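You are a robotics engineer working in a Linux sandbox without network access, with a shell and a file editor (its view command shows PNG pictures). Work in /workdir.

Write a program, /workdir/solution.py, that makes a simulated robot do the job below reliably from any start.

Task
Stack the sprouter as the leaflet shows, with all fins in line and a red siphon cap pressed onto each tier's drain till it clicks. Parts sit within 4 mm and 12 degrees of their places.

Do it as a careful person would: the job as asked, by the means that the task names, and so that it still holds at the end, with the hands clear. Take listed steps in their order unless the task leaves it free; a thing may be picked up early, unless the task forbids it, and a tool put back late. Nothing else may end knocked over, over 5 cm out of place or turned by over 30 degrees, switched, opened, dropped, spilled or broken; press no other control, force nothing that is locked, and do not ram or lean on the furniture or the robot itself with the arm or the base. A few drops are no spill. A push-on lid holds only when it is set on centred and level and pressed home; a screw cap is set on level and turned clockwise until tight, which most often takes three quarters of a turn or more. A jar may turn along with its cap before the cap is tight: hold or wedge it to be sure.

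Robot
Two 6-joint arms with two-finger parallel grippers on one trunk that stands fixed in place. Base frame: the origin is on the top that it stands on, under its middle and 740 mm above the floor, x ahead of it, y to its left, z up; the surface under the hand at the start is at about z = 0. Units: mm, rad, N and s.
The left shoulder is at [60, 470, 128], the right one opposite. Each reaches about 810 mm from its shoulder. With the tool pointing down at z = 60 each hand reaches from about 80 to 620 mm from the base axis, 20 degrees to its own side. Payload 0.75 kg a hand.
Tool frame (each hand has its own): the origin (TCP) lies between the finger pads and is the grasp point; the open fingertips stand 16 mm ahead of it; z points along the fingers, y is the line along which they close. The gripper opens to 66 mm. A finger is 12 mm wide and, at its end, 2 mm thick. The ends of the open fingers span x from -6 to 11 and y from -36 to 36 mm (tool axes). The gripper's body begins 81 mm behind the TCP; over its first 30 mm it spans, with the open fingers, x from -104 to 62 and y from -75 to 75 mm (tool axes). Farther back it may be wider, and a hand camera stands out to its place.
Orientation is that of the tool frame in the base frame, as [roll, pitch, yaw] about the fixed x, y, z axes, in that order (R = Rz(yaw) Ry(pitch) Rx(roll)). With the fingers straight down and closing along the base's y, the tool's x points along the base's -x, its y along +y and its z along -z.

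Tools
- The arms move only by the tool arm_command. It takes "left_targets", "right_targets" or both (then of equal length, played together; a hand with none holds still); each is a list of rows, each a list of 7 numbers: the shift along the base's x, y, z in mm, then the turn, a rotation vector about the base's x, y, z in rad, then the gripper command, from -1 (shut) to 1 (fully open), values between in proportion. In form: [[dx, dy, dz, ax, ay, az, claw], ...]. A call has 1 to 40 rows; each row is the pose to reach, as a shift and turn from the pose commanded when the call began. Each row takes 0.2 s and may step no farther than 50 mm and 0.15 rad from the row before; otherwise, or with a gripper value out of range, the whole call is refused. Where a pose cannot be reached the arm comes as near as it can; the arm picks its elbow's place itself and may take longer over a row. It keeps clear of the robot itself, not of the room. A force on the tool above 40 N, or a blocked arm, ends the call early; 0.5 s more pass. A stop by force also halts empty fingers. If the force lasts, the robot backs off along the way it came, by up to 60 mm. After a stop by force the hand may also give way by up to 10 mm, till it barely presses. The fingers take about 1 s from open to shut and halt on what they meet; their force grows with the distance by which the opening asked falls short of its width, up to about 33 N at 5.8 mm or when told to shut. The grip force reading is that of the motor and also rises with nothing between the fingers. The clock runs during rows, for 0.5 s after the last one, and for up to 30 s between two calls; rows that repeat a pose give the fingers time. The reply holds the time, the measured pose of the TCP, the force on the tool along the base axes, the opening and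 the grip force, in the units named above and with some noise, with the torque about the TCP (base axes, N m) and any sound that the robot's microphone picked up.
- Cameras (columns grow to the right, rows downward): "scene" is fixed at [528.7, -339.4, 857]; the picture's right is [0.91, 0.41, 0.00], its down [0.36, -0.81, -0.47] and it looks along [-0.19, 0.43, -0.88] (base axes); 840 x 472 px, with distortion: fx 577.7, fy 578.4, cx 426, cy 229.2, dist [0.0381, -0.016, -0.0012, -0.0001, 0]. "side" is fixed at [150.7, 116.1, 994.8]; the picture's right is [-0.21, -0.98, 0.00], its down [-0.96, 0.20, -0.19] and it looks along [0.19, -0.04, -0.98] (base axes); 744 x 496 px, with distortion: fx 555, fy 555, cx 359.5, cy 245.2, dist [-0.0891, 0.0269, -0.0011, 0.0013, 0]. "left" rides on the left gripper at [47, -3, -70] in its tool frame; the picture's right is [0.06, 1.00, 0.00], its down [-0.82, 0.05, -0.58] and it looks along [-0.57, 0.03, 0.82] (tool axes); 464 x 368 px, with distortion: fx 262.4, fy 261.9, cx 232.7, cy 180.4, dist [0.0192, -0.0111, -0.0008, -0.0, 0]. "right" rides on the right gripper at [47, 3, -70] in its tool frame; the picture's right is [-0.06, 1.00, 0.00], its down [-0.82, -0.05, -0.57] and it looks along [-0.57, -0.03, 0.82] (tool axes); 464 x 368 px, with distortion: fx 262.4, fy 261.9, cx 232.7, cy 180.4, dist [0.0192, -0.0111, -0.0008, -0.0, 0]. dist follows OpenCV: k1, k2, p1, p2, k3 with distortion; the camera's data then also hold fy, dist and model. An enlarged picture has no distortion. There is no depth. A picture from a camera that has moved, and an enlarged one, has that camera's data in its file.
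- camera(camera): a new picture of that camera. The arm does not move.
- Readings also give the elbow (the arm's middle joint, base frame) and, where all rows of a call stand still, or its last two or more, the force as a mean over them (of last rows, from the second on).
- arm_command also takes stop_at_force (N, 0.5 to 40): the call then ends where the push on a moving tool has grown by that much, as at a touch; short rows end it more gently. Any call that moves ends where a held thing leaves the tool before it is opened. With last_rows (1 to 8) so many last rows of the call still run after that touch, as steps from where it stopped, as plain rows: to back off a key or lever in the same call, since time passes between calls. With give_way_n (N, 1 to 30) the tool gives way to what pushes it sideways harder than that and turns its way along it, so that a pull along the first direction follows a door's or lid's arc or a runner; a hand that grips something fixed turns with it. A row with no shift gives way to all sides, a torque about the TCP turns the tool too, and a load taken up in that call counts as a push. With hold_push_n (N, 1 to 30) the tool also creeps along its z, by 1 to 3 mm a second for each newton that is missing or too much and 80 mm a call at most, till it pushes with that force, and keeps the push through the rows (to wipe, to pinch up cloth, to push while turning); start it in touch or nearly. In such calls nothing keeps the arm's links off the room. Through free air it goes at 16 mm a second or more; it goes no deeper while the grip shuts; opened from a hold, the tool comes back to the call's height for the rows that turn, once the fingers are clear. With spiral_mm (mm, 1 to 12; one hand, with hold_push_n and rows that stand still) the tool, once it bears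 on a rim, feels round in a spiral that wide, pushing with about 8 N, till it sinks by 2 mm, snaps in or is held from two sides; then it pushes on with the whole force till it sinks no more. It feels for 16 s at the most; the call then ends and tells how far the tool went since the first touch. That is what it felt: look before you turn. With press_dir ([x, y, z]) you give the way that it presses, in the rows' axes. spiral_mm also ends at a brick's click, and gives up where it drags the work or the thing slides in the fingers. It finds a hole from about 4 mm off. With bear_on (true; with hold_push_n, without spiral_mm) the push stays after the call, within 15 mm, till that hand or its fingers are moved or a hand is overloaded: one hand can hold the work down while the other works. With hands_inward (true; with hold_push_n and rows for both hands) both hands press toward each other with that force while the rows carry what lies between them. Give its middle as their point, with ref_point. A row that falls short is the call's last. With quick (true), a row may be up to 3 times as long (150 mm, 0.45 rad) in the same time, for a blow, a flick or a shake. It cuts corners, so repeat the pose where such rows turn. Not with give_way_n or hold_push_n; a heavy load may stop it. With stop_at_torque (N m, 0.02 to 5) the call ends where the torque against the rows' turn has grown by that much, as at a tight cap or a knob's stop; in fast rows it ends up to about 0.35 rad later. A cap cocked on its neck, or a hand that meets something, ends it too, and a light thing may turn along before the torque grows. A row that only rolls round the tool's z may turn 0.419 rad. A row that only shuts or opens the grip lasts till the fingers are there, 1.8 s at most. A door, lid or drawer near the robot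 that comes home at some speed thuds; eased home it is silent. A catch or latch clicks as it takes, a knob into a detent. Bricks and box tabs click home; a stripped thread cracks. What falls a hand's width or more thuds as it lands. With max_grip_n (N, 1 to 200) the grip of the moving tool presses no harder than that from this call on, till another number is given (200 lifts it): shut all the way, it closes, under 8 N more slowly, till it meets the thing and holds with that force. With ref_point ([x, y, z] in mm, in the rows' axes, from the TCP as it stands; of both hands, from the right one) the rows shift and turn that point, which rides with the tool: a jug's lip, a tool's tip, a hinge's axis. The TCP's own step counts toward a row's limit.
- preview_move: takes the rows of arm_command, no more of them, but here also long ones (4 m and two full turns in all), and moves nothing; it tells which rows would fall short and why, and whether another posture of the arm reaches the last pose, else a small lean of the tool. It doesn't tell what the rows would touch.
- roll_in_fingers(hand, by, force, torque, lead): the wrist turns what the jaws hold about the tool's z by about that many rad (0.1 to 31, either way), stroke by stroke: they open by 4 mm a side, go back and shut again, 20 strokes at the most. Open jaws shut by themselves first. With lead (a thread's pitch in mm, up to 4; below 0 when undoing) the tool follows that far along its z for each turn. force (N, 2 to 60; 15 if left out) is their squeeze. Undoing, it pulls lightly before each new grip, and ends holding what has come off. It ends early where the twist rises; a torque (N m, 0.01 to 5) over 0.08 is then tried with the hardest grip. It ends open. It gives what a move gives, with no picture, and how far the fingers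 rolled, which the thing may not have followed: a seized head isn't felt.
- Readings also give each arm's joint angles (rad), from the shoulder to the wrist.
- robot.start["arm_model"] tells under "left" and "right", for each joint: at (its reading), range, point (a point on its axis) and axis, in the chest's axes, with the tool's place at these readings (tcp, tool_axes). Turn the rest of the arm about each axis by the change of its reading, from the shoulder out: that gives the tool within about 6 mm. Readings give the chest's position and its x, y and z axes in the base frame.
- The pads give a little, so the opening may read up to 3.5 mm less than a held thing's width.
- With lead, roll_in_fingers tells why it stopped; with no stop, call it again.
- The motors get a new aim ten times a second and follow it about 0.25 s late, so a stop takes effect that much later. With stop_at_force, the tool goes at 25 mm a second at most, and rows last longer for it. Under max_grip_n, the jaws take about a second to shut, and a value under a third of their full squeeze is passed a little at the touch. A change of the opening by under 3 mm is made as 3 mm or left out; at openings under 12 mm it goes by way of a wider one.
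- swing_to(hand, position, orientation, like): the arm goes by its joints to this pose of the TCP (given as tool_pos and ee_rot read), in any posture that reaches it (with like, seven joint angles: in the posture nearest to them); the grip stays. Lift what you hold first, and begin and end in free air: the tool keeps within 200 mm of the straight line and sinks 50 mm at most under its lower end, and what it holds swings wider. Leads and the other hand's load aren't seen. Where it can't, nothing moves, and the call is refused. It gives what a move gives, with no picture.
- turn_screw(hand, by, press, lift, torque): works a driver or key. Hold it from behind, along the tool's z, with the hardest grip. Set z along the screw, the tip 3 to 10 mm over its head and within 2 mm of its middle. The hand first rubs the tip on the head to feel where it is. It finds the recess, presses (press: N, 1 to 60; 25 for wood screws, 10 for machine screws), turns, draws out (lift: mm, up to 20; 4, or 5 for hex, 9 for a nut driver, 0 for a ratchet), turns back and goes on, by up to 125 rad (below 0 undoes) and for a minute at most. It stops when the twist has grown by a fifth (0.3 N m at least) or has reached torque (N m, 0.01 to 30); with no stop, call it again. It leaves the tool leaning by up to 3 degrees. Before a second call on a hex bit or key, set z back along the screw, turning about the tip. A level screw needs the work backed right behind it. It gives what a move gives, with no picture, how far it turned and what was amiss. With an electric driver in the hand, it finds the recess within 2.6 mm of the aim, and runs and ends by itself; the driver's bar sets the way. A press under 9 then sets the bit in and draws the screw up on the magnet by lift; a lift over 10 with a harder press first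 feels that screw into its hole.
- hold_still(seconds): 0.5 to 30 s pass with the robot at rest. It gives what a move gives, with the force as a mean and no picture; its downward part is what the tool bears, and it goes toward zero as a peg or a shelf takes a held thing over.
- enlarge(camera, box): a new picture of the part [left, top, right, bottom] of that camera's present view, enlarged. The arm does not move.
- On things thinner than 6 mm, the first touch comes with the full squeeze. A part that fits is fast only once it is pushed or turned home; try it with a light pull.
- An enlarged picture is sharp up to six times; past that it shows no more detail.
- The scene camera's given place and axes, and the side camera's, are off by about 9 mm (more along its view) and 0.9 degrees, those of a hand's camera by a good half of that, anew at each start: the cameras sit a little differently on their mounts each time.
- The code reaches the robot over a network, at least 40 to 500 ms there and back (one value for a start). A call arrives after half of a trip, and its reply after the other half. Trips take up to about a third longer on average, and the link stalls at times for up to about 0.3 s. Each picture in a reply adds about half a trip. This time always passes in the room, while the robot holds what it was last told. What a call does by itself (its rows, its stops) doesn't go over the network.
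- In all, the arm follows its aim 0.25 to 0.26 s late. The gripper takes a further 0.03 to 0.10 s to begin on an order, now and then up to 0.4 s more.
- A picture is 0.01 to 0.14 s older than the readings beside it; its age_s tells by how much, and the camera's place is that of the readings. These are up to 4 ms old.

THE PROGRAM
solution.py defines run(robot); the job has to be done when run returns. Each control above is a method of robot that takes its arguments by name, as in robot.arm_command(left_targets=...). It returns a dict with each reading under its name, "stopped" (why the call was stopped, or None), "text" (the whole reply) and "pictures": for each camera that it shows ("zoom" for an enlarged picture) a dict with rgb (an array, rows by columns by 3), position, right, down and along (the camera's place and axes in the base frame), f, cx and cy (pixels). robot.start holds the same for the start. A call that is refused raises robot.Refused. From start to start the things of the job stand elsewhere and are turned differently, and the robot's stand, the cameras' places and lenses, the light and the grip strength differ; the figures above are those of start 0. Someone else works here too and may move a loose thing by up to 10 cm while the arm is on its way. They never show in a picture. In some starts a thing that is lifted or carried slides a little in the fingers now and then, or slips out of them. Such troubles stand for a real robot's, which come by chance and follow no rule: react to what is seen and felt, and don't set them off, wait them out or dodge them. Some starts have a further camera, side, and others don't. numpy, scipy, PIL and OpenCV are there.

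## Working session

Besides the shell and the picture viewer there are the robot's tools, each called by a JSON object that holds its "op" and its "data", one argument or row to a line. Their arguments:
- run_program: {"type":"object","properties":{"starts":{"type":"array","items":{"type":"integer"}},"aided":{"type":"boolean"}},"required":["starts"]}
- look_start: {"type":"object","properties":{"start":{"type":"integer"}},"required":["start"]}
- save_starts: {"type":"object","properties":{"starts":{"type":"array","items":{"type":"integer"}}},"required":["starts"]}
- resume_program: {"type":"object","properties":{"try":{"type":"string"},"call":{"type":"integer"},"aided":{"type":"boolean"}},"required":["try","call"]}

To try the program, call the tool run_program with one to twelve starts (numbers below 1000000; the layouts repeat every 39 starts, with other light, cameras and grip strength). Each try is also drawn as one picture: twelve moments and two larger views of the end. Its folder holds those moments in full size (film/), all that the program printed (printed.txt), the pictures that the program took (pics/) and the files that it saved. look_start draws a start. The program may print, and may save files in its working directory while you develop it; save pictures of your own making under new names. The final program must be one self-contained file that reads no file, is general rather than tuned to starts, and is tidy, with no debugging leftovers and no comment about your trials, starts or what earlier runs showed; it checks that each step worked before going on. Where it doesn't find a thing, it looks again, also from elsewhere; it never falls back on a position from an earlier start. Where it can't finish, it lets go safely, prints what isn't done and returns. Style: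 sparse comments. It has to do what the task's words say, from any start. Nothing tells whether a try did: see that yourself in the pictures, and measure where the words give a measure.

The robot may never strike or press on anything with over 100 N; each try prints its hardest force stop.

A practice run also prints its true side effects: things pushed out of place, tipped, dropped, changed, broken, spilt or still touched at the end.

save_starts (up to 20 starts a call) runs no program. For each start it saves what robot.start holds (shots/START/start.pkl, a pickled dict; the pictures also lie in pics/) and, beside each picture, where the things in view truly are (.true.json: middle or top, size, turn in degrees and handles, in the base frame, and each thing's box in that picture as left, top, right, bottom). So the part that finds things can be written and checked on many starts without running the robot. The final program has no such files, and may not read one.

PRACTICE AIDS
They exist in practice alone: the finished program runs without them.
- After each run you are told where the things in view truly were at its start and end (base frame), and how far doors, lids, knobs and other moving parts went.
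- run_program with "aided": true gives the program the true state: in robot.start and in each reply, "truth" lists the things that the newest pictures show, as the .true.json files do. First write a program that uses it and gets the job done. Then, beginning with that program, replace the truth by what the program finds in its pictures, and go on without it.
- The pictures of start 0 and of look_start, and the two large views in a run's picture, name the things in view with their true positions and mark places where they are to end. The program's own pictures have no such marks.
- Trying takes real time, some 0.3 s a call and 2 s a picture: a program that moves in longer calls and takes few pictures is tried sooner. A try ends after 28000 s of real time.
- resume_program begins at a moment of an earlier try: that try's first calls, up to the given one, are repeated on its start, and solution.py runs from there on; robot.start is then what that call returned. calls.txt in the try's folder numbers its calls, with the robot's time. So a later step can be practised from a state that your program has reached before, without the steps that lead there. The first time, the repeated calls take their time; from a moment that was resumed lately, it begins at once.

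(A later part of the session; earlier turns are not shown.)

```bash
cd /workdir && cat src/p2_arm.py src/p3_calib.py
```

```text
# ---------------------------------------------------------------- keeping clear

# Spheres (x, y, z, radius) round the gripper's rail, cameras and motor.
GRIPPER_BODY = np.array([(0, y, -98, 27) for y in (-52, -26, 0, 26, 52)]
                        + [(50, 0, -74, 16), (40, 0, -98, 18), (-45, 0, -108, 22), (0, 0, -135, 42), (0, 0, -185, 42)]
                        + [(x, y, z, 16) for x, z in ((-80, -101), (-92, -118)) for y in (-13, 13)], float)


@functools.lru_cache(maxsize=None)
def gripper_spheres(gap):
    rows = []
    for side, back in itertools.product((-1, 1), (0, 4, 8, 12, 17, 22, 28, 35, 43, 52, 62, 74)):
        a, b, c, d = finger_section(side, gap, back)
        for t in np.linspace(0, 1, 4 + back // 8):
            rows += [(*(a + t * (c - a)), 0), (*(b + t * (d - b)), 0)]
    return np.r_[rows, GRIPPER_BODY]


def drain_of(name):
    return DRAIN_OFFSET * ray(DRAIN_ANGLE[name])


def thing_distance(name, points):
    """Rough distance to a thing from points given in its frame."""
    x, y, z = points.T
    r = np.hypot(x, y)
    if name not in PARTS:
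        return np.maximum(r - CAP_RADIUS, np.abs(z) - CAP_HALF)
    if name == "lid":
        return np.minimum(np.maximum(r - RADIUS, z - HEIGHT[name]), np.maximum(r - KNOB_RADIUS, z - KNOB_TOP))
    pieces = [np.maximum(np.abs(r - WALL_RADIUS) - 1.5, z - HEIGHT[name]), np.maximum(r - RADIUS, z - TIER_FLOOR),
              np.maximum(np.maximum(np.abs(x - 75) - 11, np.abs(y) - FIN_HALF), z - FIN_HIGH)]
    if name in TIERS:
        pieces.append(np.maximum(norm(points[:, :2] - drain_of(name)[:2]) - 5, z - DRAIN_TOP))
    return np.min(pieces, 0)


def load_spheres(name):
    if name not in PARTS:
        return np.array([[0, 0, z, 11.0] for z in (-4, 4)])
    centres = np.r_[circle(56, 8, 24), circle(28, 8, 8), [[0, 0, 8]]]
    if name != "lid":
        centres = np.r_[centres, circle(56, 30, 24), [[78, 0, 22], [78, 0, 33]]]
    return np.c_[centres, np.full(len(centres), 8.0)]


class Room:
    """Where the parts, caps and leaflet are, and the patch of table that they show to be free."""

    def __init__(self):
        self.things, self.leaflet = {}, None
        self.fence_in()

    def changed(self, name, pose=None):
        """A copy with one thing put elsewhere or taken away."""
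        room = copy.copy(self)
        room.things = {key: p for key, p in {**self.things, name: pose}.items() if p is not None}
        return room

    def fence_in(self):
        middles = [WORK_MIDDLE] + [self.things[name].pos for name in PARTS if name in self.things]
        rims = np.vstack([middle + circle(RADIUS + 12, 0, 16) for middle in middles])
        self.fence = ConvexHull(rims[:, :2]).equations
        self.back = self.leaflet.pos[0] + 50 if self.leaflet else rims[:, 0].max() - 12

    def outside(self, points):
        """How far points lie beyond the parts' patch of table."""
        return (points[..., :2] @ self.fence[:, :2].T + self.fence[:, 2]).max(-1)

    def distance(self, points, names=None):
        nearest = norm(points[:, :2]) - 45
        for base in SHOULDER.values():
            nearest = np.minimum(nearest, np.maximum(norm(points[:, :2] - base[:2]) - 105, points[:, 2] - 170))
        if self.leaflet:
            x, y, z = self.leaflet.local(points).T
            face = z * math.sin(LEAFLET_LEAN) - x * math.cos(LEAFLET_LEAN)
            nearest = np.minimum(nearest, np.max([face, np.abs(y) - LEAFLET_HALF, z - LEAFLET_TOP], 0) - 7)
        for name, pose in self.things.items():
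            if names is None or name in names:
                nearest = np.minimum(nearest, thing_distance(name, pose.local(points)))
        return nearest

    def floor_under(self, point):
        return max((pose.pos[2] + (HEIGHT[name] if name == "lid" else TIER_FLOOR) for name, pose in self.things.items()
                    if name in PARTS and norm((pose.pos - point)[:2]) < RADIUS), default=0.0)

    def in_sight(self, point, eye):
        return self.distance(np.linspace(point, eye, 120), PARTS).min() > -9

    def free_spots(self, radius, pitch):
        """Places on the table with this much room round them."""
        spots = grid(np.arange(100, 640, pitch), np.arange(-300, 560, pitch), [0])
        spots = spots[self.outside(spots) < -0.6 * radius]
        return spots[np.minimum(self.distance(spots + 3 * UP), self.distance(spots + 25 * UP)) > radius]


# ---------------------------------------------------------------- one arm

JOINT_LOW = np.array([-1.9, -1.7, 0.6, -2.9, 0.35, -2.95])
JOINT_HIGH = np.array([1.9, 1.13, 2.95, 2.9, 2.12, 2.95])
STIFFNESS = np.array([60, 300, 270, 15, 45, 10]) * 1e3  # N mm / rad


def friction(q):
    """How far each joint trails its aim; the shoulder's friction grows with its load."""
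    stretch = UPPER_ARM * math.sin(q[1] + ELBOW_SET) + FOREARM * math.sin(q[1] + q[2])
    return np.array([0.23, 0.08 + stretch / 900, 0.37, 0.08, 0.04, 0.18]) * DEG


def between(a, b, share):
    return Pose(a.pos + share * (b.pos - a.pos), turn(share * turn_vector(b.rot @ a.rot.T)) @ a.rot)


def steps_for(a, b, length, angle):
    return max(1, math.ceil(max(norm(b.pos - a.pos) / length, norm(turn_vector(b.rot @ a.rot.T)) / angle)))


class Arm:
    """Poses and joints here are true ones: the motors' readings plus calibrated offsets."""

    def __init__(self, robot, hand, room):
        self.robot, self.hand, self.room = robot, hand, room
        self.offsets, self.stick = np.zeros(6), np.zeros(6)
        self.opening, self.load, self.heard = FULL_GAP, None, ""
        self.reluctance, self.parked, self.shunned = 0.0, False, []
        self.take(robot.start)
        self.aim = self.read
        self.mount = self.given_mount = self.read.inverse() @ given_pose(robot.start["pictures"][hand])

    def take(self, reply):
        self.reply, self.gap = reply, reply[self.hand + "_finger_gap"]
        self.heard += str(reply.get("heard", ""))
        self.read = Pose(reply[self.hand + "_tool_pos"],
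                         Rotation.from_euler("xyz", reply[self.hand + "_ee_rot"]).as_matrix())

    @property
    def joints(self):
        return inverse(self.hand, self.read) + self.offsets

    @property
    def pose(self):
        return forward(self.hand, self.joints)

    def reach(self, pose, slack=0.0):
        """Joints for a pose, or None if it is near a limit or a singular posture."""
        q = inverse(self.hand, pose)
        return q if np.all((q - self.offsets > JOINT_LOW - slack) & (q - self.offsets < JOINT_HIGH + slack)) else None

    def hold(self, name, held):
        spheres = load_spheres(name)
        self.load = np.c_[held.apply(spheres[:, :3]), spheres[:, 3]]

    def body(self, q, gap):
        """Centres and radii of spheres round the gripper, its load and the forearm."""
        tool, elbow, wrist = links(self.hand, q)
        spheres = gripper_spheres(round(gap))
        if self.load is not None:
            spheres = np.r_[spheres, self.load]
        forearm = np.linspace(wrist, 0.6 * elbow + 0.4 * wrist, 4)
        return np.r_[tool.apply(spheres[:, :3]), forearm], np.r_[spheres[:, 3], [42] * 4]

    def clearance(self, q, gap, room=None):
        """Least distance to things, with more to spare far from the fingers, and least height over the table."""
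        centres, radii = self.body(q, gap)
        spare = np.minimum(0.06 * norm(centres - centres[0]), 7)
        return ((room or self.room).distance(centres) - radii - spare).min(), (centres[:, 2] - radii).min()

    def overhang(self, q, gap):
        """How far the hand stands out toward whatever may lie or rise beyond the parts."""
        centres, radii = self.body(q, gap)
        low = centres[:, 2] - radii
        behind = centres[:, 0] + radii - self.room.back - 0.25 * centres[:, 2]
        beside = np.minimum(self.room.outside(centres) + 0.5 * radii, 62 - low)
        return max(np.max(behind[(low > 30) & (low < 290)], initial=0.0), np.max(2 * beside[radii > 12], initial=0.0))

    def stance(self, pose, gap, room):
        """How awkward it is to open the fingers at a pose and rise from it; None if it can't be done."""
        q = self.reach(pose)
        if q is None or self.reach(pose.shifted(45 * UP)) is None:
            return None
        things, table = self.clearance(q, gap, room)
        if things < 1.5 or table < 1.4:
            return None
        cramped = np.maximum(0.25 - np.minimum(q - JOINT_LOW, JOINT_HIGH - q), 0).sum()
        failed = sum(norm(q - other) < 0.35 for other in self.shunned)
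        return 0.3 * max(6 - things, 0) + 3 * cramped + 0.2 * self.overhang(q, gap) + 2 * failed

    def send(self, aims):
        """Plays poses of the motors' own frame; returns why the call ended early, if it did."""
        claw = 2 * self.opening / FULL_GAP - 1
        rows = [[float(v) for v in (*(a.pos - self.aim.pos), *turn_vector(a.rot @ self.aim.rot.T), claw)] for a in aims]
        try:
            self.take(self.robot.arm_command(**{self.hand + "_targets": rows}))
        except self.robot.Refused as refusal:
            raise Trouble(f"a move was refused: {refusal}") from refusal
        cut = self.reply["stopped"] or next((key for key in self.reply if "out of reach" in key), None)
        self.aim = self.read if cut else aims[-1]
        if cut:
            self.stick = np.zeros(6)
        return cut

    def follow(self, path, stride=35.0, free=True):
        """Runs through joint waypoints, leading each joint by its friction."""
        q, stick, aims = self.joints, self.stick, []
        for goal in path:
            stick = np.where(np.abs(goal - q) > 0.06 * DEG, np.sign(goal - q), np.sign(stick)) * friction(goal)
            count = math.ceil(max(np.abs(goal - q) @ [600, 600, 450, 200, 200, 0] / 3 / stride, 1))
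            while True:
                poses = [forward(self.hand, p - self.offsets + stick) for p in np.linspace(q, goal, count + 1)]
                if all(steps_for(a, b, stride, stride / 320) == 1 for a, b in zip(poses, poses[1:])):
                    break
                count += 1 + count // 8
            aims += poses[1:]
            q = goal
        aims += aims[-1:] * (3 if norm(q - self.joints) > 1.5 * DEG else 1)
        for first in range(0, len(aims), 18):
            cut = self.send(aims[first:first + 18])
            if cut:
                raise Trouble(f"the {self.hand} arm stopped: {cut}")
        self.stick = stick
        if free:
            self.rebase()

    def rebase(self):
        """Takes the present command for the one that holds the arm where it is."""
        self.aim = forward(self.hand, self.joints - self.offsets + self.stick)

    def straight(self, start, *goals, slack=0.0):
        """Joint waypoints along straight lines through poses, or None."""
        path = [inverse(self.hand, start)]
        for a, b in zip((start, *goals), goals):
            count = steps_for(a, b, 25, 0.1)
            path += [self.reach(between(a, b, k / count), slack) for k in range(1, count + 1)]
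        if any(q is None for q in path) or np.abs(np.diff(path, axis=0)).max() > 0.5 + 3 * slack:
            return None
        return path[1:]

    def slide(self, *goals, stride=25.0, free=True):
        path = self.straight(self.pose, *goals, slack=0.07)
        if path is None:
            raise Trouble(f"the {self.hand} arm cannot go straight there")
        self.follow(path, stride, free)

    def settle(self, goal, within=0.7):
        """Goes straight to a pose and works off what friction and weight leave."""
        for attempt in range(7):
            self.slide(goal)
            if steps_for(self.pose, goal, within, 0.5 * DEG) == 1:
                return
            if norm(self.pose.pos - goal.pos) > (8 if attempt else 12):
                raise Trouble(f"something is in the way of the {self.hand} hand")

    def lever(self, point=(0, 0, 0)):
        """How far a point of the tool sinks for each joint's turn."""
        q, top = self.joints, self.pose.apply(point)[2]
        return np.array([top - forward(self.hand, q + 1e-4 * e).apply(point)[2] for e in np.eye(6)]) / 1e-4

    def lower(self, goal):
        """Feels its way down to a pose; returns how far above it the tool came to rest."""
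        height = level = self.pose.pos[2] - goal.pos[2]
        depth, resting, softness = 0.0, self.aim, max(self.lever() ** 2 @ (1 / STIFFNESS), 1.0)
        while height > 0.3 and depth < min(3 + height, 9) * softness:
            depth += min(height + 1.5, 3.5)
            self.slide(goal.shifted((level - depth) * UP), free=False)
            height = self.pose.pos[2] - goal.pos[2]
            if level - height > min(0.45 * depth, 3):
                self.rebase()
                level, depth, resting = height, 0.0, self.aim
        if depth:
            self.send([resting] * 2)
        return height

    def press(self, point, limit):
        """Pushes a point of the tool straight down until something snaps, the hold slides or the limit is met."""
        base, lever, top = inverse(self.hand, self.aim), self.lever(point), self.pose.apply(point)[2]
        for force in np.arange(6, limit + 1, 4):
            if "snap" in self.heard or top - self.pose.apply(point)[2] > 6:
                break
            if self.send([forward(self.hand, base + force * lever / STIFFNESS)] * 3):
                return
            note("      press", force, top - self.pose.apply(point)[2], self.reply[self.hand + "_force"], self.heard)  #D
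        self.send([forward(self.hand, base)] * 2)

    @property
    def span(self):
        return max(self.gap, self.opening)

    def is_clear(self, path, margin, room=None):
        for a, b in zip(path, path[1:]):
            for q in np.linspace(a, b, 2 + int(np.abs(b - a) @ [30, 30, 22, 10, 10, 7]))[1:]:
                things, table = self.clearance(q, self.span, room)
                if things < margin or table < 30:
                    return False
        return True

    def travel(self, goal):
        """Goes to a joint posture, by way of a higher one if need be."""
        start, random = self.joints, np.random.default_rng(0)
        margin = min(12, *(self.clearance(q, self.span)[0] - 2 for q in (start, goal)))
        limit = max(self.overhang(q, self.span) for q in (start, goal)) + 3
        for attempt in range(200):
            via = (start + goal) / 2
            if attempt:
                via += random.normal(0, [0.2, 0.2, 0.2, 0.3, 0.3, 0.3]) - [0, min(0.03 * attempt, 0.5), 0, 0, 0, 0]
                via = np.clip(via, JOINT_LOW, JOINT_HIGH)
            way = np.r_[np.linspace(start, via, 9), np.linspace(via, goal, 9)]
            if all(self.overhang(q, self.span) < limit + attempt / 10 for q in way):
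                if self.is_clear([start, via, goal], margin):
                    self.parked = False
                    return self.follow([via, goal])
        raise Trouble(f"the {self.hand} arm finds no clear way")

    def headroom(self, pose):
        """The pose raised until even the open hand is well clear, as far as the arm reaches."""
        raised = pose
        for rise in range(15, 170, 15):
            path = self.straight(raised, pose.shifted(rise * UP), slack=0.035)
            if path is None:
                break
            raised = pose.shifted(rise * UP)
            if rise >= 75 and self.clearance(path[-1], FULL_GAP)[0] > 16:
                break
        return raised

    def approach(self, pose, rise):
        self.travel(inverse(self.hand, self.headroom(pose)))
        self.settle(pose.shifted(rise * UP), 1.5)

    def withdraw(self):
        self.slide(self.headroom(self.pose))

    def park(self):
        if not self.parked:
            self.opening = FULL_GAP
            self.travel(inverse(self.hand, Pose(SHOULDER[self.hand] + [190, 0, 130], tool_down(0))))
            self.parked = True

    def grip(self, gap):
        self.opening = gap
        self.send([self.aim] * 3)

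    def view_of(self, picture):
        q = inverse(self.hand, given_pose(picture) @ self.given_mount.inverse())
        tool = forward(self.hand, q + self.offsets)
        view = View(picture, tool @ self.mount)
        view.tool = tool
        for side in (-1, 1):
            for shape in (finger_shape(side, self.gap, 80),
                          grid((-20, 26), side * (self.gap / 2 + np.array([14, 60])), (-60, -43))):
                view.hide(tool.apply(shape), round(view.focal[0] / 130))
        return view

    def look(self):
        return self.view_of(self.robot.camera(camera=self.hand)["pictures"][self.hand])

    def zoom(self, view, point, half):
        """An enlarged view of what lies within half mm of a point in the present view."""
        size = np.array(view.open.shape[::-1])
        span = np.clip(half * view.scale(point) / size[1], 1 / 12, 0.5) * size
        middle = np.clip(view.project(point), span, size - span)
        box = [int(v) for v in np.r_[middle - span, middle + span]]
        return self.view_of(self.robot.enlarge(camera=self.hand, box=box)["pictures"]["zoom"])

    def vantage(self, point, yaw, lean, distance):
        """The tool pose from which the camera sees a point clear of the fingers."""
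        rot = tool_down(yaw, lean)
        return Pose(point - rot @ (self.mount.pos + distance * np.array([-0.36, 0, 0.933])), rot)

    def view_from_above(self, point, distance, unlike=()):
        """Takes the camera over a point, by preference from another side than the given postures."""
        options, now = [], self.joints
        for yaw, lean, nearer in itertools.product(range(0, 360, 20), (-12, 0, 12, 24, 36), (1, 0.85, 0.7)):
            q = self.reach(self.vantage(point, yaw * DEG, lean * DEG, distance * nearer))
            if q is not None:
                repeats = sum(max(1.5 - norm(q - other), 0) for other in unlike)
                options.append((0.3 * norm(q - now) + max(lean, 0) / 15 + 8 * (1 - nearer) + 3 * repeats, q))
        options = [(cost + 0.2 * self.overhang(q, FULL_GAP), q) for cost, q in sorted(options, key=lambda o: o[0])
                   if min(self.clearance(q, FULL_GAP)) > 25]
        if not options:
            raise Trouble(f"the {self.hand} arm cannot look there")
        self.opening = FULL_GAP
        self.travel(min(options, key=lambda o: o[0])[1])
        return self.look()


# ---------------------------------------------------------------- calibration

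def sightings(view):
    found = {name: find_body(view, name, WORK_MIDDLE, WORK_HALF) for name in PARTS}
    return {name: hit for name, hit in found.items() if hit[1] > 0.45}


def consensus(seen):
    """For each part, the place on which most of its sightings agree."""
    places = {}
    for name in PARTS:
        hits = [found[name] for found in seen if name in found]
        votes = [[q ** 2 * (norm(other.pos - pose.pos) < 50) for other, q in hits] for pose, _ in hits]
        if hits:
            middle = np.average([pose.pos for pose, _ in hits], 0, max(votes, key=sum))
            places[name] = upright(middle * [1, 1, 0])
    return places


def varied_postures(arm, count, seed):
    """Postures that look at the parts and differ from each other as much as they can."""
    random, options = np.random.default_rng(seed + 1), []
    points = [WORK_MIDDLE] + [arm.room.things[name].pos for name in PARTS if name in arm.room.things]
    while len(options) < 150:
        a, b = random.integers(len(points), size=2)
        point = 0.7 * points[a] + 0.3 * points[b] + random.normal(0, 25, 3) * [1, 1, 0]
        q = arm.reach(arm.vantage(point, random.uniform(-math.pi, math.pi), random.uniform(-30, 25) * DEG,
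                                  random.uniform(260, 340)))
        if q is not None and q[4] > 0.55 and abs(q[3]) < 1.4 and arm.overhang(q, FULL_GAP) == 0:
            things, table = arm.clearance(q, FULL_GAP)
            if things > 55 and table > 120:
                options.append(q)
    chosen = [options[0]]
    while len(chosen) < count:
        chosen.append(max(options, key=lambda q: norm((q - np.array(chosen)) * [2, 2, 1.5, 1, 1.5, 0.5]).min()))
    return sorted(chosen, key=lambda q: q[5])


def adjust(arm, pictures, readings):
    """Fits joint offsets, the camera's mount and the parts' places to all pictures at once."""
    mounts = [read.inverse() @ given_pose(picture) for read, picture in zip(readings, pictures)]
    arm.given_mount = functools.reduce(lambda mean, k: between(mean, mounts[k], 1 / (k + 1)),
                                       range(len(mounts)), mounts[0])
    arm.offsets = np.zeros(6)
    fingers = fit_fingers(pictures, arm.given_mount)
    arm.mount = first_mount = fingers.view.pose
    views = [arm.view_of(picture) for picture in pictures]
    postures = [inverse(arm.hand, view.tool) for view in views]
    seen = [sightings(view) for view in views]
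    places = consensus(seen)
    names = list(places)

    def state(x):
        return (x[:6], first_mount.nudged(x[6:12]),
                {name: places[name].shifted([*shift, 0]) for name, shift in zip(names, x[12:].reshape(-1, 2))})

    def misfit(x):
        offsets, mount, parts = state(x)
        cameras = [forward(arm.hand, q + offsets) @ mount for q in postures]
        drift = np.mean([forward(arm.hand, q + offsets).pos - forward(arm.hand, q).pos for q in postures], 0)
        return np.concatenate([drift / 8, fingers.misfit(Pose(), mount)]
                              + [edges.misfit(parts[name], cameras[k]) for k, name, edges in matches])

    spread = [0.02] * 6 + [3] * 3 + [0.003] * 3 + [20] * 2 * len(names)
    matches = [(k, name, Edges(views[k], body_shapes(name), pose, 2)) for k, found in enumerate(seen)
               for name, (pose, _) in found.items() if norm(pose.pos - places[name].pos) < 50]
    x = None
    for softness in (10, 3, 1):
        x = solve(misfit, spread, softness, x)
    for reach in (4, 2, 2):
        arm.offsets, arm.mount, parts = state(x)
        views = [arm.view_of(picture) for picture in pictures]
        matches = [(k, name, Edges(view, body_shapes(name), parts[name], reach))
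                   for k, view in enumerate(views) for name in names]
        matches = [(k, name, edges) for k, name, edges in matches if edges.agreement(parts[name], within=reach) > 0.5]
        x = solve(misfit, spread, 0.2 * reach, x)
    arm.offsets, arm.mount, parts = state(x)
    good = [(k, name) for k, name, edges in matches
            if edges.agreement(parts[name], arm.view_of(pictures[k]).pose) > 0.45]
    return [pictures[k] for k in sorted({k for k, _ in good})], {name: parts[name] for _, name in good}


def calibrate(arm):
    """Calibrates an arm; returns the pictures that agree and the parts' places in them."""
    for seed in range(3):
        pictures, readings = [], []
        for q in varied_postures(arm, 9, seed):
            with contextlib.suppress(Trouble):
                arm.travel(q)
            pictures.append(arm.robot.camera(camera=arm.hand)["pictures"][arm.hand])
            readings.append(arm.read)
        pictures, parts = adjust(arm, pictures, readings)
        note("calibrated", arm.hand, len(pictures), arm.offsets / DEG, list(parts))  #D
        if len(pictures) >= 7 and len(parts) >= 3:
            return pictures, parts
        arm.offsets = np.zeros(6)
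    raise Trouble(f"the {arm.hand} camera does not see enough of the parts")


def tie_together(arms, places):
    """Turns both arms' frames about their waists until they agree on the parts; the parts' places."""
    def turned(k, angle):
        waist = Pose(SHOULDER[arms[k].hand])
        return {name: upright((waist @ upright([0, 0, 0], angle) @ waist.inverse()).apply(pose.pos))
                for name, pose in places[k].items()}

    def misfit(angles):
        first, second = turned(0, angles[0]), turned(1, angles[1])
        return np.ravel([first[name].pos - second[name].pos for name in first if name in second])

    angles = solve(misfit, [0.02] * 2, 1.5, solve(misfit, [0.02] * 2, 15))
    note("tied", angles / DEG, misfit(angles).reshape(-1, 3)[:, :2].ravel())  #D
    for arm, angle in zip(arms, angles):
        arm.offsets = arm.offsets + [angle, 0, 0, 0, 0, 0]
    return {**turned(0, angles[0]), **turned(1, angles[1])}


def aligned_camera(view, parts):
    """A fixed camera's pose, corrected on the parts that it shows."""
    matches = [(Edges(view, body_shapes(name), pose, 2), upright(parts[name].pos))
               for name, (pose, _) in sightings(view).items() if name in parts and norm(pose.pos - parts[name].pos) < 60]

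    def misfit(x):
        return np.concatenate([np.zeros(0)] + [edges.misfit(pose, view.pose.nudged(x)) for edges, pose in matches])

    spread = [9] * 3 + [0.016] * 3
    return view.pose.nudged(solve(misfit, spread, 1, solve(misfit, spread, 5)))
```

```bash
cd /workdir && cat src/p4_plan.py src/p5_scout.py
```

```text
# ---------------------------------------------------------------- choosing holds and ways

Grasp = collections.namedtuple("Grasp", "tool gap width cost")
Move = collections.namedtuple("Move", "cost arm start grasp goal")
YAWS = np.arange(0, 360, 15) * DEG


def pinch(point, rot, depth=0.0):
    """The tool pose that has a point between the fingers, this far behind their tips."""
    return Pose(point, rot) @ Pose([-TIP_MIDDLE, 0, depth - TIP])


def part_grasps(name):
    grasps = []
    for yaw, lean in itertools.product(YAWS, np.array([0, 15, -15, 28, -28, 40, -40]) * DEG):
        if name == "lid":
            grasps.append(Grasp(pinch(20 * UP, tool_down(yaw, lean), 4), 40, 24, 3 * lean ** 2))
        else:
            grasps += [Grasp(pinch(WALL_RADIUS * ray(yaw) + 26 * UP, tool_down(yaw + side, lean), 10), 20, 3,
                             5 * lean ** 2) for side in (-90 * DEG, 90 * DEG)]
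    return grasps


def side_grasp(slant, flip, tip, cost=0.0, roll=0.0, gap=32):
    """A hold across a cap; slant is the tool's angle from the closed end toward the cap's top side."""
    z, y = np.array([math.sin(slant), 0, -math.cos(slant)]), np.array([0.0, flip, 0.0])
    return Grasp(upright([0, 0, 0], roll) @ pinch(tip, np.c_[np.cross(y, z), y, z]), gap, 18, cost)


FLIPS = (1, -1)
FITTING_GRASPS = [side_grasp(a * DEG, flip, [0.1 * a, 0, -3], a / 10) for a in (0, 12, 24, 34) for flip in FLIPS]
PUSHING_GRASPS = [side_grasp(a * DEG, flip, [0, 0, CAP_HALF + 0.08 * a], a / 10, gap=0)
                  for a in (0, 12, 24, 34) for flip in FLIPS]
RAISING_GRASPS = [side_grasp(45 * DEG, flip, [3, 0, -3]) for flip in FLIPS]
TOPPLING_GRASPS = [side_grasp(135 * DEG, flip, [3, 0, 3]) for flip in FLIPS]
FETCHING_GRASPS = (
    [side_grasp((90 + a) * DEG, flip, [3.5 if a or roll else 5, 0, 0], abs(a) / 20 + abs(roll) / 10 + (32 - gap) / 5,
                roll * DEG, gap)
     for a in (0, 20, -20, 35, -35) for roll, gap in ((0, 32), (0, 25), (14, 25), (-14, 25)) for flip in FLIPS]
    + [Grasp(Pose(rot=rot_y(-math.pi / 2)) @ pinch(-3.5 * UP, tool_down(flip * math.pi / 2, a * DEG)), 33, 25,
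             3 + abs(a) / 20) for a in (0, 20, -20, 35, -35) for flip in FLIPS])


def spun(pose, angles=YAWS):
    return [pose @ upright([0, 0, 0], angle) for angle in angles]


def nest_height(name):
    return sum(HEIGHT[below] - FOOT for below in PARTS[:PARTS.index(name)])


def on_table(pose):
    return pose.pos[2] < 20


def headway(name):
    """How high a part is carried over the stack: enough for it to slide to the fingertips."""
    return 36.0 if name == "lid" else 50.0


def carry_poses(name, start, goal):
    """Poses of a part from over its place to over its goal, high only near the stack."""
    first, last = (max(min(pose.pos[2], nest_height(name)) + headway(name), 70) for pose in (start, goal))
    length = norm((goal.pos - start.pos)[:2]) + 1e-6
    climb = [max(1 - 215 / length, 0), max(1 - 170 / length, 0)] if last > first else [min(170 / length, 1), 1]
    stops = [(0, first), (climb[0], first), (climb[1], last), (1, last)]
    poses = [between(start, goal, share) for share, _ in stops]
    return [pose.shifted((z - pose.pos[2]) * UP) for pose, (_, z) in zip(poses, stops)]


def carry_path(name, start, goal, tool):
    """Tool poses for a carry. Over the stack it ends off-centre, so that the camera sees past the tier."""
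    path = [pose @ tool for pose in carry_poses(name, start, goal)]
    if name in TIERS and not on_table(goal):
        path.append(path[-1].shifted(-0.4 * (goal.rot @ tool.pos) * [1, 1, 0]))
    return path


def picks(arms, starts, grasps, room):
    found = []
    for arm, start, grasp in itertools.product(arms, starts, grasps):
        cost = arm.stance(start @ grasp.tool, grasp.gap, room)
        if cost is not None:
            found.append(Move(cost + grasp.cost + arm.reluctance, arm, start, grasp, None))
    return sorted(found, key=lambda move: move.cost)


def moves(name, options, goals, room):
    """The picks that can be put down at one of the (pose, cost) goals, easiest first."""
    found = []
    for goal, extra in goals:
        after, costs = room.changed(name, goal), {}
        for move in options:
            key = (move.arm.hand, id(move.grasp))
            if key not in costs:
                costs[key] = move.arm.stance(goal @ move.grasp.tool, move.grasp.gap, after)
            if costs[key] is not None:
                way = inverse(move.arm.hand, goal @ move.grasp.tool) - inverse(move.arm.hand, move.start @ move.grasp.tool)
                found.append(move._replace(cost=move.cost + costs[key] + extra + 0.2 * norm(way), goal=goal))
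    return sorted(found, key=lambda move: move.cost)


def can_carry(name, move, room):
    arm, tool = move.arm, move.grasp.tool
    poses = carry_path(name, move.start, move.goal, tool)
    if arm.straight(move.start @ tool, *poses, move.goal @ tool, slack=0.02) is None:
        return False
    arm.hold(name, tool.inverse())
    clear = arm.is_clear(arm.straight(poses[0], *poses, slack=0.07), 4, room.changed(name))
    arm.load = None
    return clear


def table_moves(name, options, room, near):
    """Moves of a part to free places on the table, one for each place."""
    rest = room.changed(name)
    places = [(upright(spot, yaw), norm((spot - near)[:2]) / 100) for spot in rest.free_spots(RADIUS + 8, 30)
              for yaw in YAWS[::2] if rest.distance(upright(spot, yaw).apply([[FIN_END, 0, 25]]))[0] > 15]
    served = set()
    for move in moves(name, options[:60:4], places, room):
        if move.goal not in served and can_carry(name, move, room):
            served.add(move.goal)
            yield move


def plan_part(arms, name, goals, room, detour=True):
    """A move of a part onto one of its goals or, failing that, to a better place on the table."""
    options = picks(arms, [room.things[name]], part_grasps(name), room)
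    direct = moves(name, options, [(goal, 0) for goal in goals], room)
    best = next((move for move in direct[:60] if can_carry(name, move, room)), None)
    if detour and (best is None or best.cost > 7):
        for move in itertools.islice(table_moves(name, options, room, goals[0].pos), 12):
            then = plan_part(arms, name, goals, room.changed(name, move.goal), False)
            if then and (best is None or move.cost + then.cost < best.cost):
                return move
    return best


def plan_set_aside(arms, name, room):
    options = picks(arms, [room.things[name]], part_grasps(name), room)
    return next(table_moves(name, options, room, room.things[name].pos), None)


def plan_fitting(arms, name, seat, room):
    options = picks(arms, spun(room.things[name], YAWS[::2]), FITTING_GRASPS, room)
    return next(iter(moves(name, options, [(goal, 0) for goal in spun(seat)], room)), None)


def plan_cap(arms, name, seat, room):
    """The next move of a cap: onto its seat if it stands, upright if it lies, else to where it can be raised."""
    pose = room.things[name]
    spots = room.changed(name).free_spots(26, 25)
    fitter = min(arms, key=lambda arm: norm(SHOULDER[arm.hand] - seat.pos))
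    roomy = np.maximum(45 - room.changed(name).distance(spots + 9 * UP), 0) / 15
    far = np.maximum(norm((spots - SHOULDER[fitter.hand])[:, :2]) - 520, 0) / 30
    shaded = np.maximum(RADIUS + 0.9 * seat.pos[2] - norm((spots - seat.pos)[:, :2]), 0) / 35
    stands = [(upright(spot + CAP_HALF * UP, yaw), cost + shade)
              for spot, cost, shade in zip(spots, roomy + far, shaded) if cost < 3.5 for yaw in YAWS[::2]]
    if pose.tilt < 0.4:
        fitting = plan_fitting(arms, name, seat, room)
        if fitting:
            return fitting
        options = picks(arms, spun(pose, YAWS[::2]), FITTING_GRASPS, room)
        return next(iter(moves(name, options[:3], stands, room)), None)
    if pose.tilt > math.pi - 0.4:
        options, raising = picks(arms, spun(pose), TOPPLING_GRASPS, room), None
    else:
        raising = next(iter(moves(name, picks(arms, [pose], RAISING_GRASPS, room), stands, room)), None)
        if raising and raising.cost < 6:
            return raising
        options = picks(arms, [pose], FETCHING_GRASPS, room)
    beds = [(lying_cap(spot + CAP_RADIUS * UP, yaw), cost) for spot, cost in zip(spots, roomy) for yaw in YAWS[::2]]
    best, least = raising, raising.cost - 3 if raising else math.inf
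    for move in moves(name, options[:5], beds, room):
        if move.cost + 0.5 > least:
            break
        for then in picks(arms, [move.goal], RAISING_GRASPS, room.changed(name, move.goal)):
            if move.cost + then.cost < least:
                best, least = move, move.cost + then.cost
    return best


# ---------------------------------------------------------------- finding and measuring

def level(pose, z):
    return upright([*pose.pos[:2], z], pose.yaw)


def rests_at(pose, z):
    """Whether a part lies flat at this height, with no side raised."""
    return abs(pose.pos[2] - z) < 3 and pose.pos[2] - z + RADIUS * pose.tilt < 3.8


def in_plain_view(view, name, pose):
    rim = view.project(pose.apply(circle(RADIUS, HEIGHT[name])))
    return unit(view.pose.pos - pose.pos)[2] > 0.6 and view.shows(rim).mean() > 0.7


class Scout:
    """Keeps the room's model true to what the cameras show. One arm is out at a time."""

    def __init__(self, robot):
        self.robot, self.room = robot, Room()
        self.things = self.room.things
        self.arms = [Arm(robot, hand, self.room) for hand in SHOULDER]
        self.cameras = {name: given_pose(picture) for name, picture in robot.start["pictures"].items()
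                        if name in ("scene", "side")}
        self.stacked, self.caps, self.cap_numbers = ["dish"], [], itertools.count(1)

    def use(self, arm):
        for other in self.arms:
            other.reluctance = float(other is not arm)
            if other is not arm:
                other.park()
        return arm

    def nearest_arm(self, point):
        return min(self.arms, key=lambda arm: norm(SHOULDER[arm.hand] - point) + 90 * arm.reluctance)

    def fixed_views(self):
        self.use(None)
        return [View(self.robot.camera(camera=name)["pictures"][name], pose) for name, pose in self.cameras.items()]

    def survey(self, near):
        """Views of the whole table, the nearest first."""
        yield from self.fixed_views()
        for point in sorted(grid((180, 350, 520), (-170, -10, 150, 310, 470), [0]), key=lambda p: norm(p - near)):
            with contextlib.suppress(Trouble):
                yield self.use(self.nearest_arm(point)).view_from_above(point, 330)

    def prepare(self):
        views = self.fixed_views()
        self.things.update(consensus([sightings(view) for view in views]))
        self.room.fence_in()
        arms = self.arms[::-1]
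        pictures, places = zip(*(calibrate(self.use(arm)) for arm in arms))
        self.things.update(tie_together(arms, places))
        for name, view in zip(list(self.cameras), views):
            self.cameras[name] = view.pose = aligned_camera(view, self.things)
        views += [arm.view_of(picture) for arm, taken in zip(arms, pictures) for picture in taken]
        leaflet, fit = find_leaflet(views)
        note("leaflet", flat(leaflet), fit)  #D
        self.room.leaflet = leaflet if fit > 0.25 else None
        self.room.fence_in()
        for name in set(self.things) - {"lid"}:
            nearest = sorted(views, key=lambda view: norm(view.pose.pos - self.things[name].pos))[:6]
            self.things[name] = max((find_fin(view, name, self.things[name]) for view in nearest),
                                    key=lambda found: found[1])[0]
        self.list_caps(views, len(TIERS))

    def record(self, name, pose):
        """Notes a part's pose; the stack moves as one."""
        for part in self.stacked if name in self.stacked else [name]:
            self.things[part] = level(pose, nest_height(part)) if name in self.stacked else pose

    def sight(self, view, name, middle, half_size):
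        """A part's place in a view, on the table or, if it may be there, on the stack."""
        heights = {nest_height(name)} if name in self.stacked else {0.0}
        if PARTS.index(name) == len(self.stacked):
            heights.add(nest_height(name))
        found = [(*find_body(view, name, middle, half_size, z), z) for z in heights]
        pose, fit, z = max(found, key=lambda hit: hit[1] - (0.03 * abs(hit[0].pos[2] - hit[2]) if hit[0] else 0))
        return pose and level(pose, z), fit

    def follow_moves(self, view):
        """Notes parts that now stand elsewhere."""
        for name in set(PARTS) & set(self.things) - set(self.stacked[:-1]):
            old = self.things[name]
            if view.shows(view.project(old.pos[None]))[0]:
                pose, fit = find_body(view, name, old.pos, (130, 130), old.pos[2])
                if fit > 0.7 and norm((pose.pos - old.pos)[:2]) > 14 and in_plain_view(view, name, pose):
                    self.record(name, level(pose if name == "lid" else find_fin(view, name, pose)[0], old.pos[2]))
                    note("moved", name, flat(self.things[name]))  #D

    def search(self, name):
        for view in self.survey(self.things[name].pos if name in self.things else WORK_MIDDLE):
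            pose, fit = self.sight(view, name, WORK_MIDDLE, WORK_HALF)
            if fit > 0.6:
                note("found", name, flat(pose), fit)  #D
                return self.record(name, pose)
        raise Trouble(f"the {name} part is not to be seen")

    def inspect_part(self, arm, name):
        """Measures a part from above; returns its pose as seen, tilted or not."""
        tried, swing = [], 0.05 * (name != "lid")
        while len(tried) < 5:
            aim = self.things[name].pos + 25 * UP
            view = self.use(arm).view_from_above(aim, 260, tried)
            tried.append(arm.joints)
            self.follow_moves(view)
            guess = self.things[name]
            if norm((guess.pos - aim)[:2]) > 35:
                continue
            close = arm.zoom(view, guess.pos + 25 * UP, 105)
            pose, fit = find_rim(close, name, guess, 16)
            if fit < 0.52:
                note("no rim", name, flat(pose), fit)  #D
                pose, fit = self.sight(view, name, guess.pos, (120, 120))
                note("sight", name, flat(pose), fit)  #D
                if fit > 0.45:
                    self.record(name, pose)
                continue
            pose, fin = (find_vents(close, pose), 1) if name == "lid" else find_fin(close, name, pose)
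            seen, fit = fit_pose(close, top_shapes(name), pose, [1, 1, 2, 0.03, 0.03, swing], 2)
            note("inspect", name, flat(seen), fit, fin)  #D
            if fit > 0.48 and fin > 0.35:
                z = 0.0 if on_table(seen) else nest_height(name)
                resting = fit_pose(close, top_shapes(name), level(seen, z), [2, 2, 0, 0, 0, swing], 2)[0]
                self.record(name, resting if rests_at(seen, z) else seen)
                return seen
        self.search(name)
        raise Trouble(f"the {name} part was not where it had been")

    def cap_spots(self, view):
        floors = {0.0} | {self.room.floor_under(self.things[name].pos) for name in PARTS if name in self.things}
        return [spot for floor in floors for spot in red_spots(view, floor + CAP_RADIUS)
                if np.all(np.abs(spot - WORK_MIDDLE)[:2] < np.add(WORK_HALF, 60))
                and self.room.floor_under(spot) == floor and self.room.in_sight(spot, view.pose.pos)]

    def list_caps(self, views, count):
        """Takes the red spots on which most views agree for caps, to be confirmed from close by."""
        spots = [spot for view in views for spot in self.cap_spots(view)]
        while spots and len(self.caps) < count:
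            group = max(([s for s in spots if norm(s - spot) < 12] for spot in spots), key=len)
            middle = np.median(group, 0)
            spots = [s for s in spots if norm(s - middle) >= 17]
            self.caps.append(f"cap {next(self.cap_numbers)}")
            self.things[self.caps[-1]] = upright(middle)
            note("cap spot", middle, len(group))  #D
        self.caps.sort(key=lambda name: -self.room.changed(name).distance(self.things[name].pos[None])[0])

    def inspect_cap(self, name):
        """Measures a cap from above, or strikes it off the list if it isn't there."""
        others, tried = [self.things[other].pos for other in self.caps if other != name], []
        while len(tried) < 4:
            near = self.things[name].pos
            arm = self.use(self.nearest_arm(near))
            view = arm.view_from_above(near, 210, tried)
            tried.append(arm.joints)
            self.follow_moves(view)
            spots = [s for s in self.cap_spots(view) if all(norm(s - other) > 14 for other in others)]
            spot = min(spots, key=lambda s: norm(s - near), default=None)
            if spot is None or norm(spot - near) > 200:
                note("no spot", name, spot)  #D
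                continue
            if norm((spot - near)[:2]) > 35:
                note("spot moved", name, spot)  #D
                self.things[name] = upright(spot)
                continue
            pose, fit = fit_cap(arm.zoom(view, spot, 28), spot)
            note("inspect", name, pose and pose.pos, pose and pose.axis, fit)  #D
            if fit > 0.55:
                self.things[name] = pose
                return
        self.caps.remove(name)
        del self.things[name]
        raise Trouble("a cap was not where it had been")

    def confirm(self, arm, name, pose):
        """A last look from just over a thing; its refined pose."""
        view = arm.look()
        if name in PARTS:
            seen, fit = fit_pose(view, top_shapes(name), pose, [2, 2, 0.3, 0, 0, 0], 2.5)
        else:
            seen, fit = fit_pose(arm.zoom(view, pose.pos, 28), cap_shapes(pose), pose, [2, 2, 0, 0, 0, 0.03], 4)
        note("confirm", name, seen.pos - pose.pos, fit)  #D
        if fit < 0.42 or norm(seen.pos - pose.pos) > 5:
            raise Trouble(f"the {name} has moved")
        return seen
```

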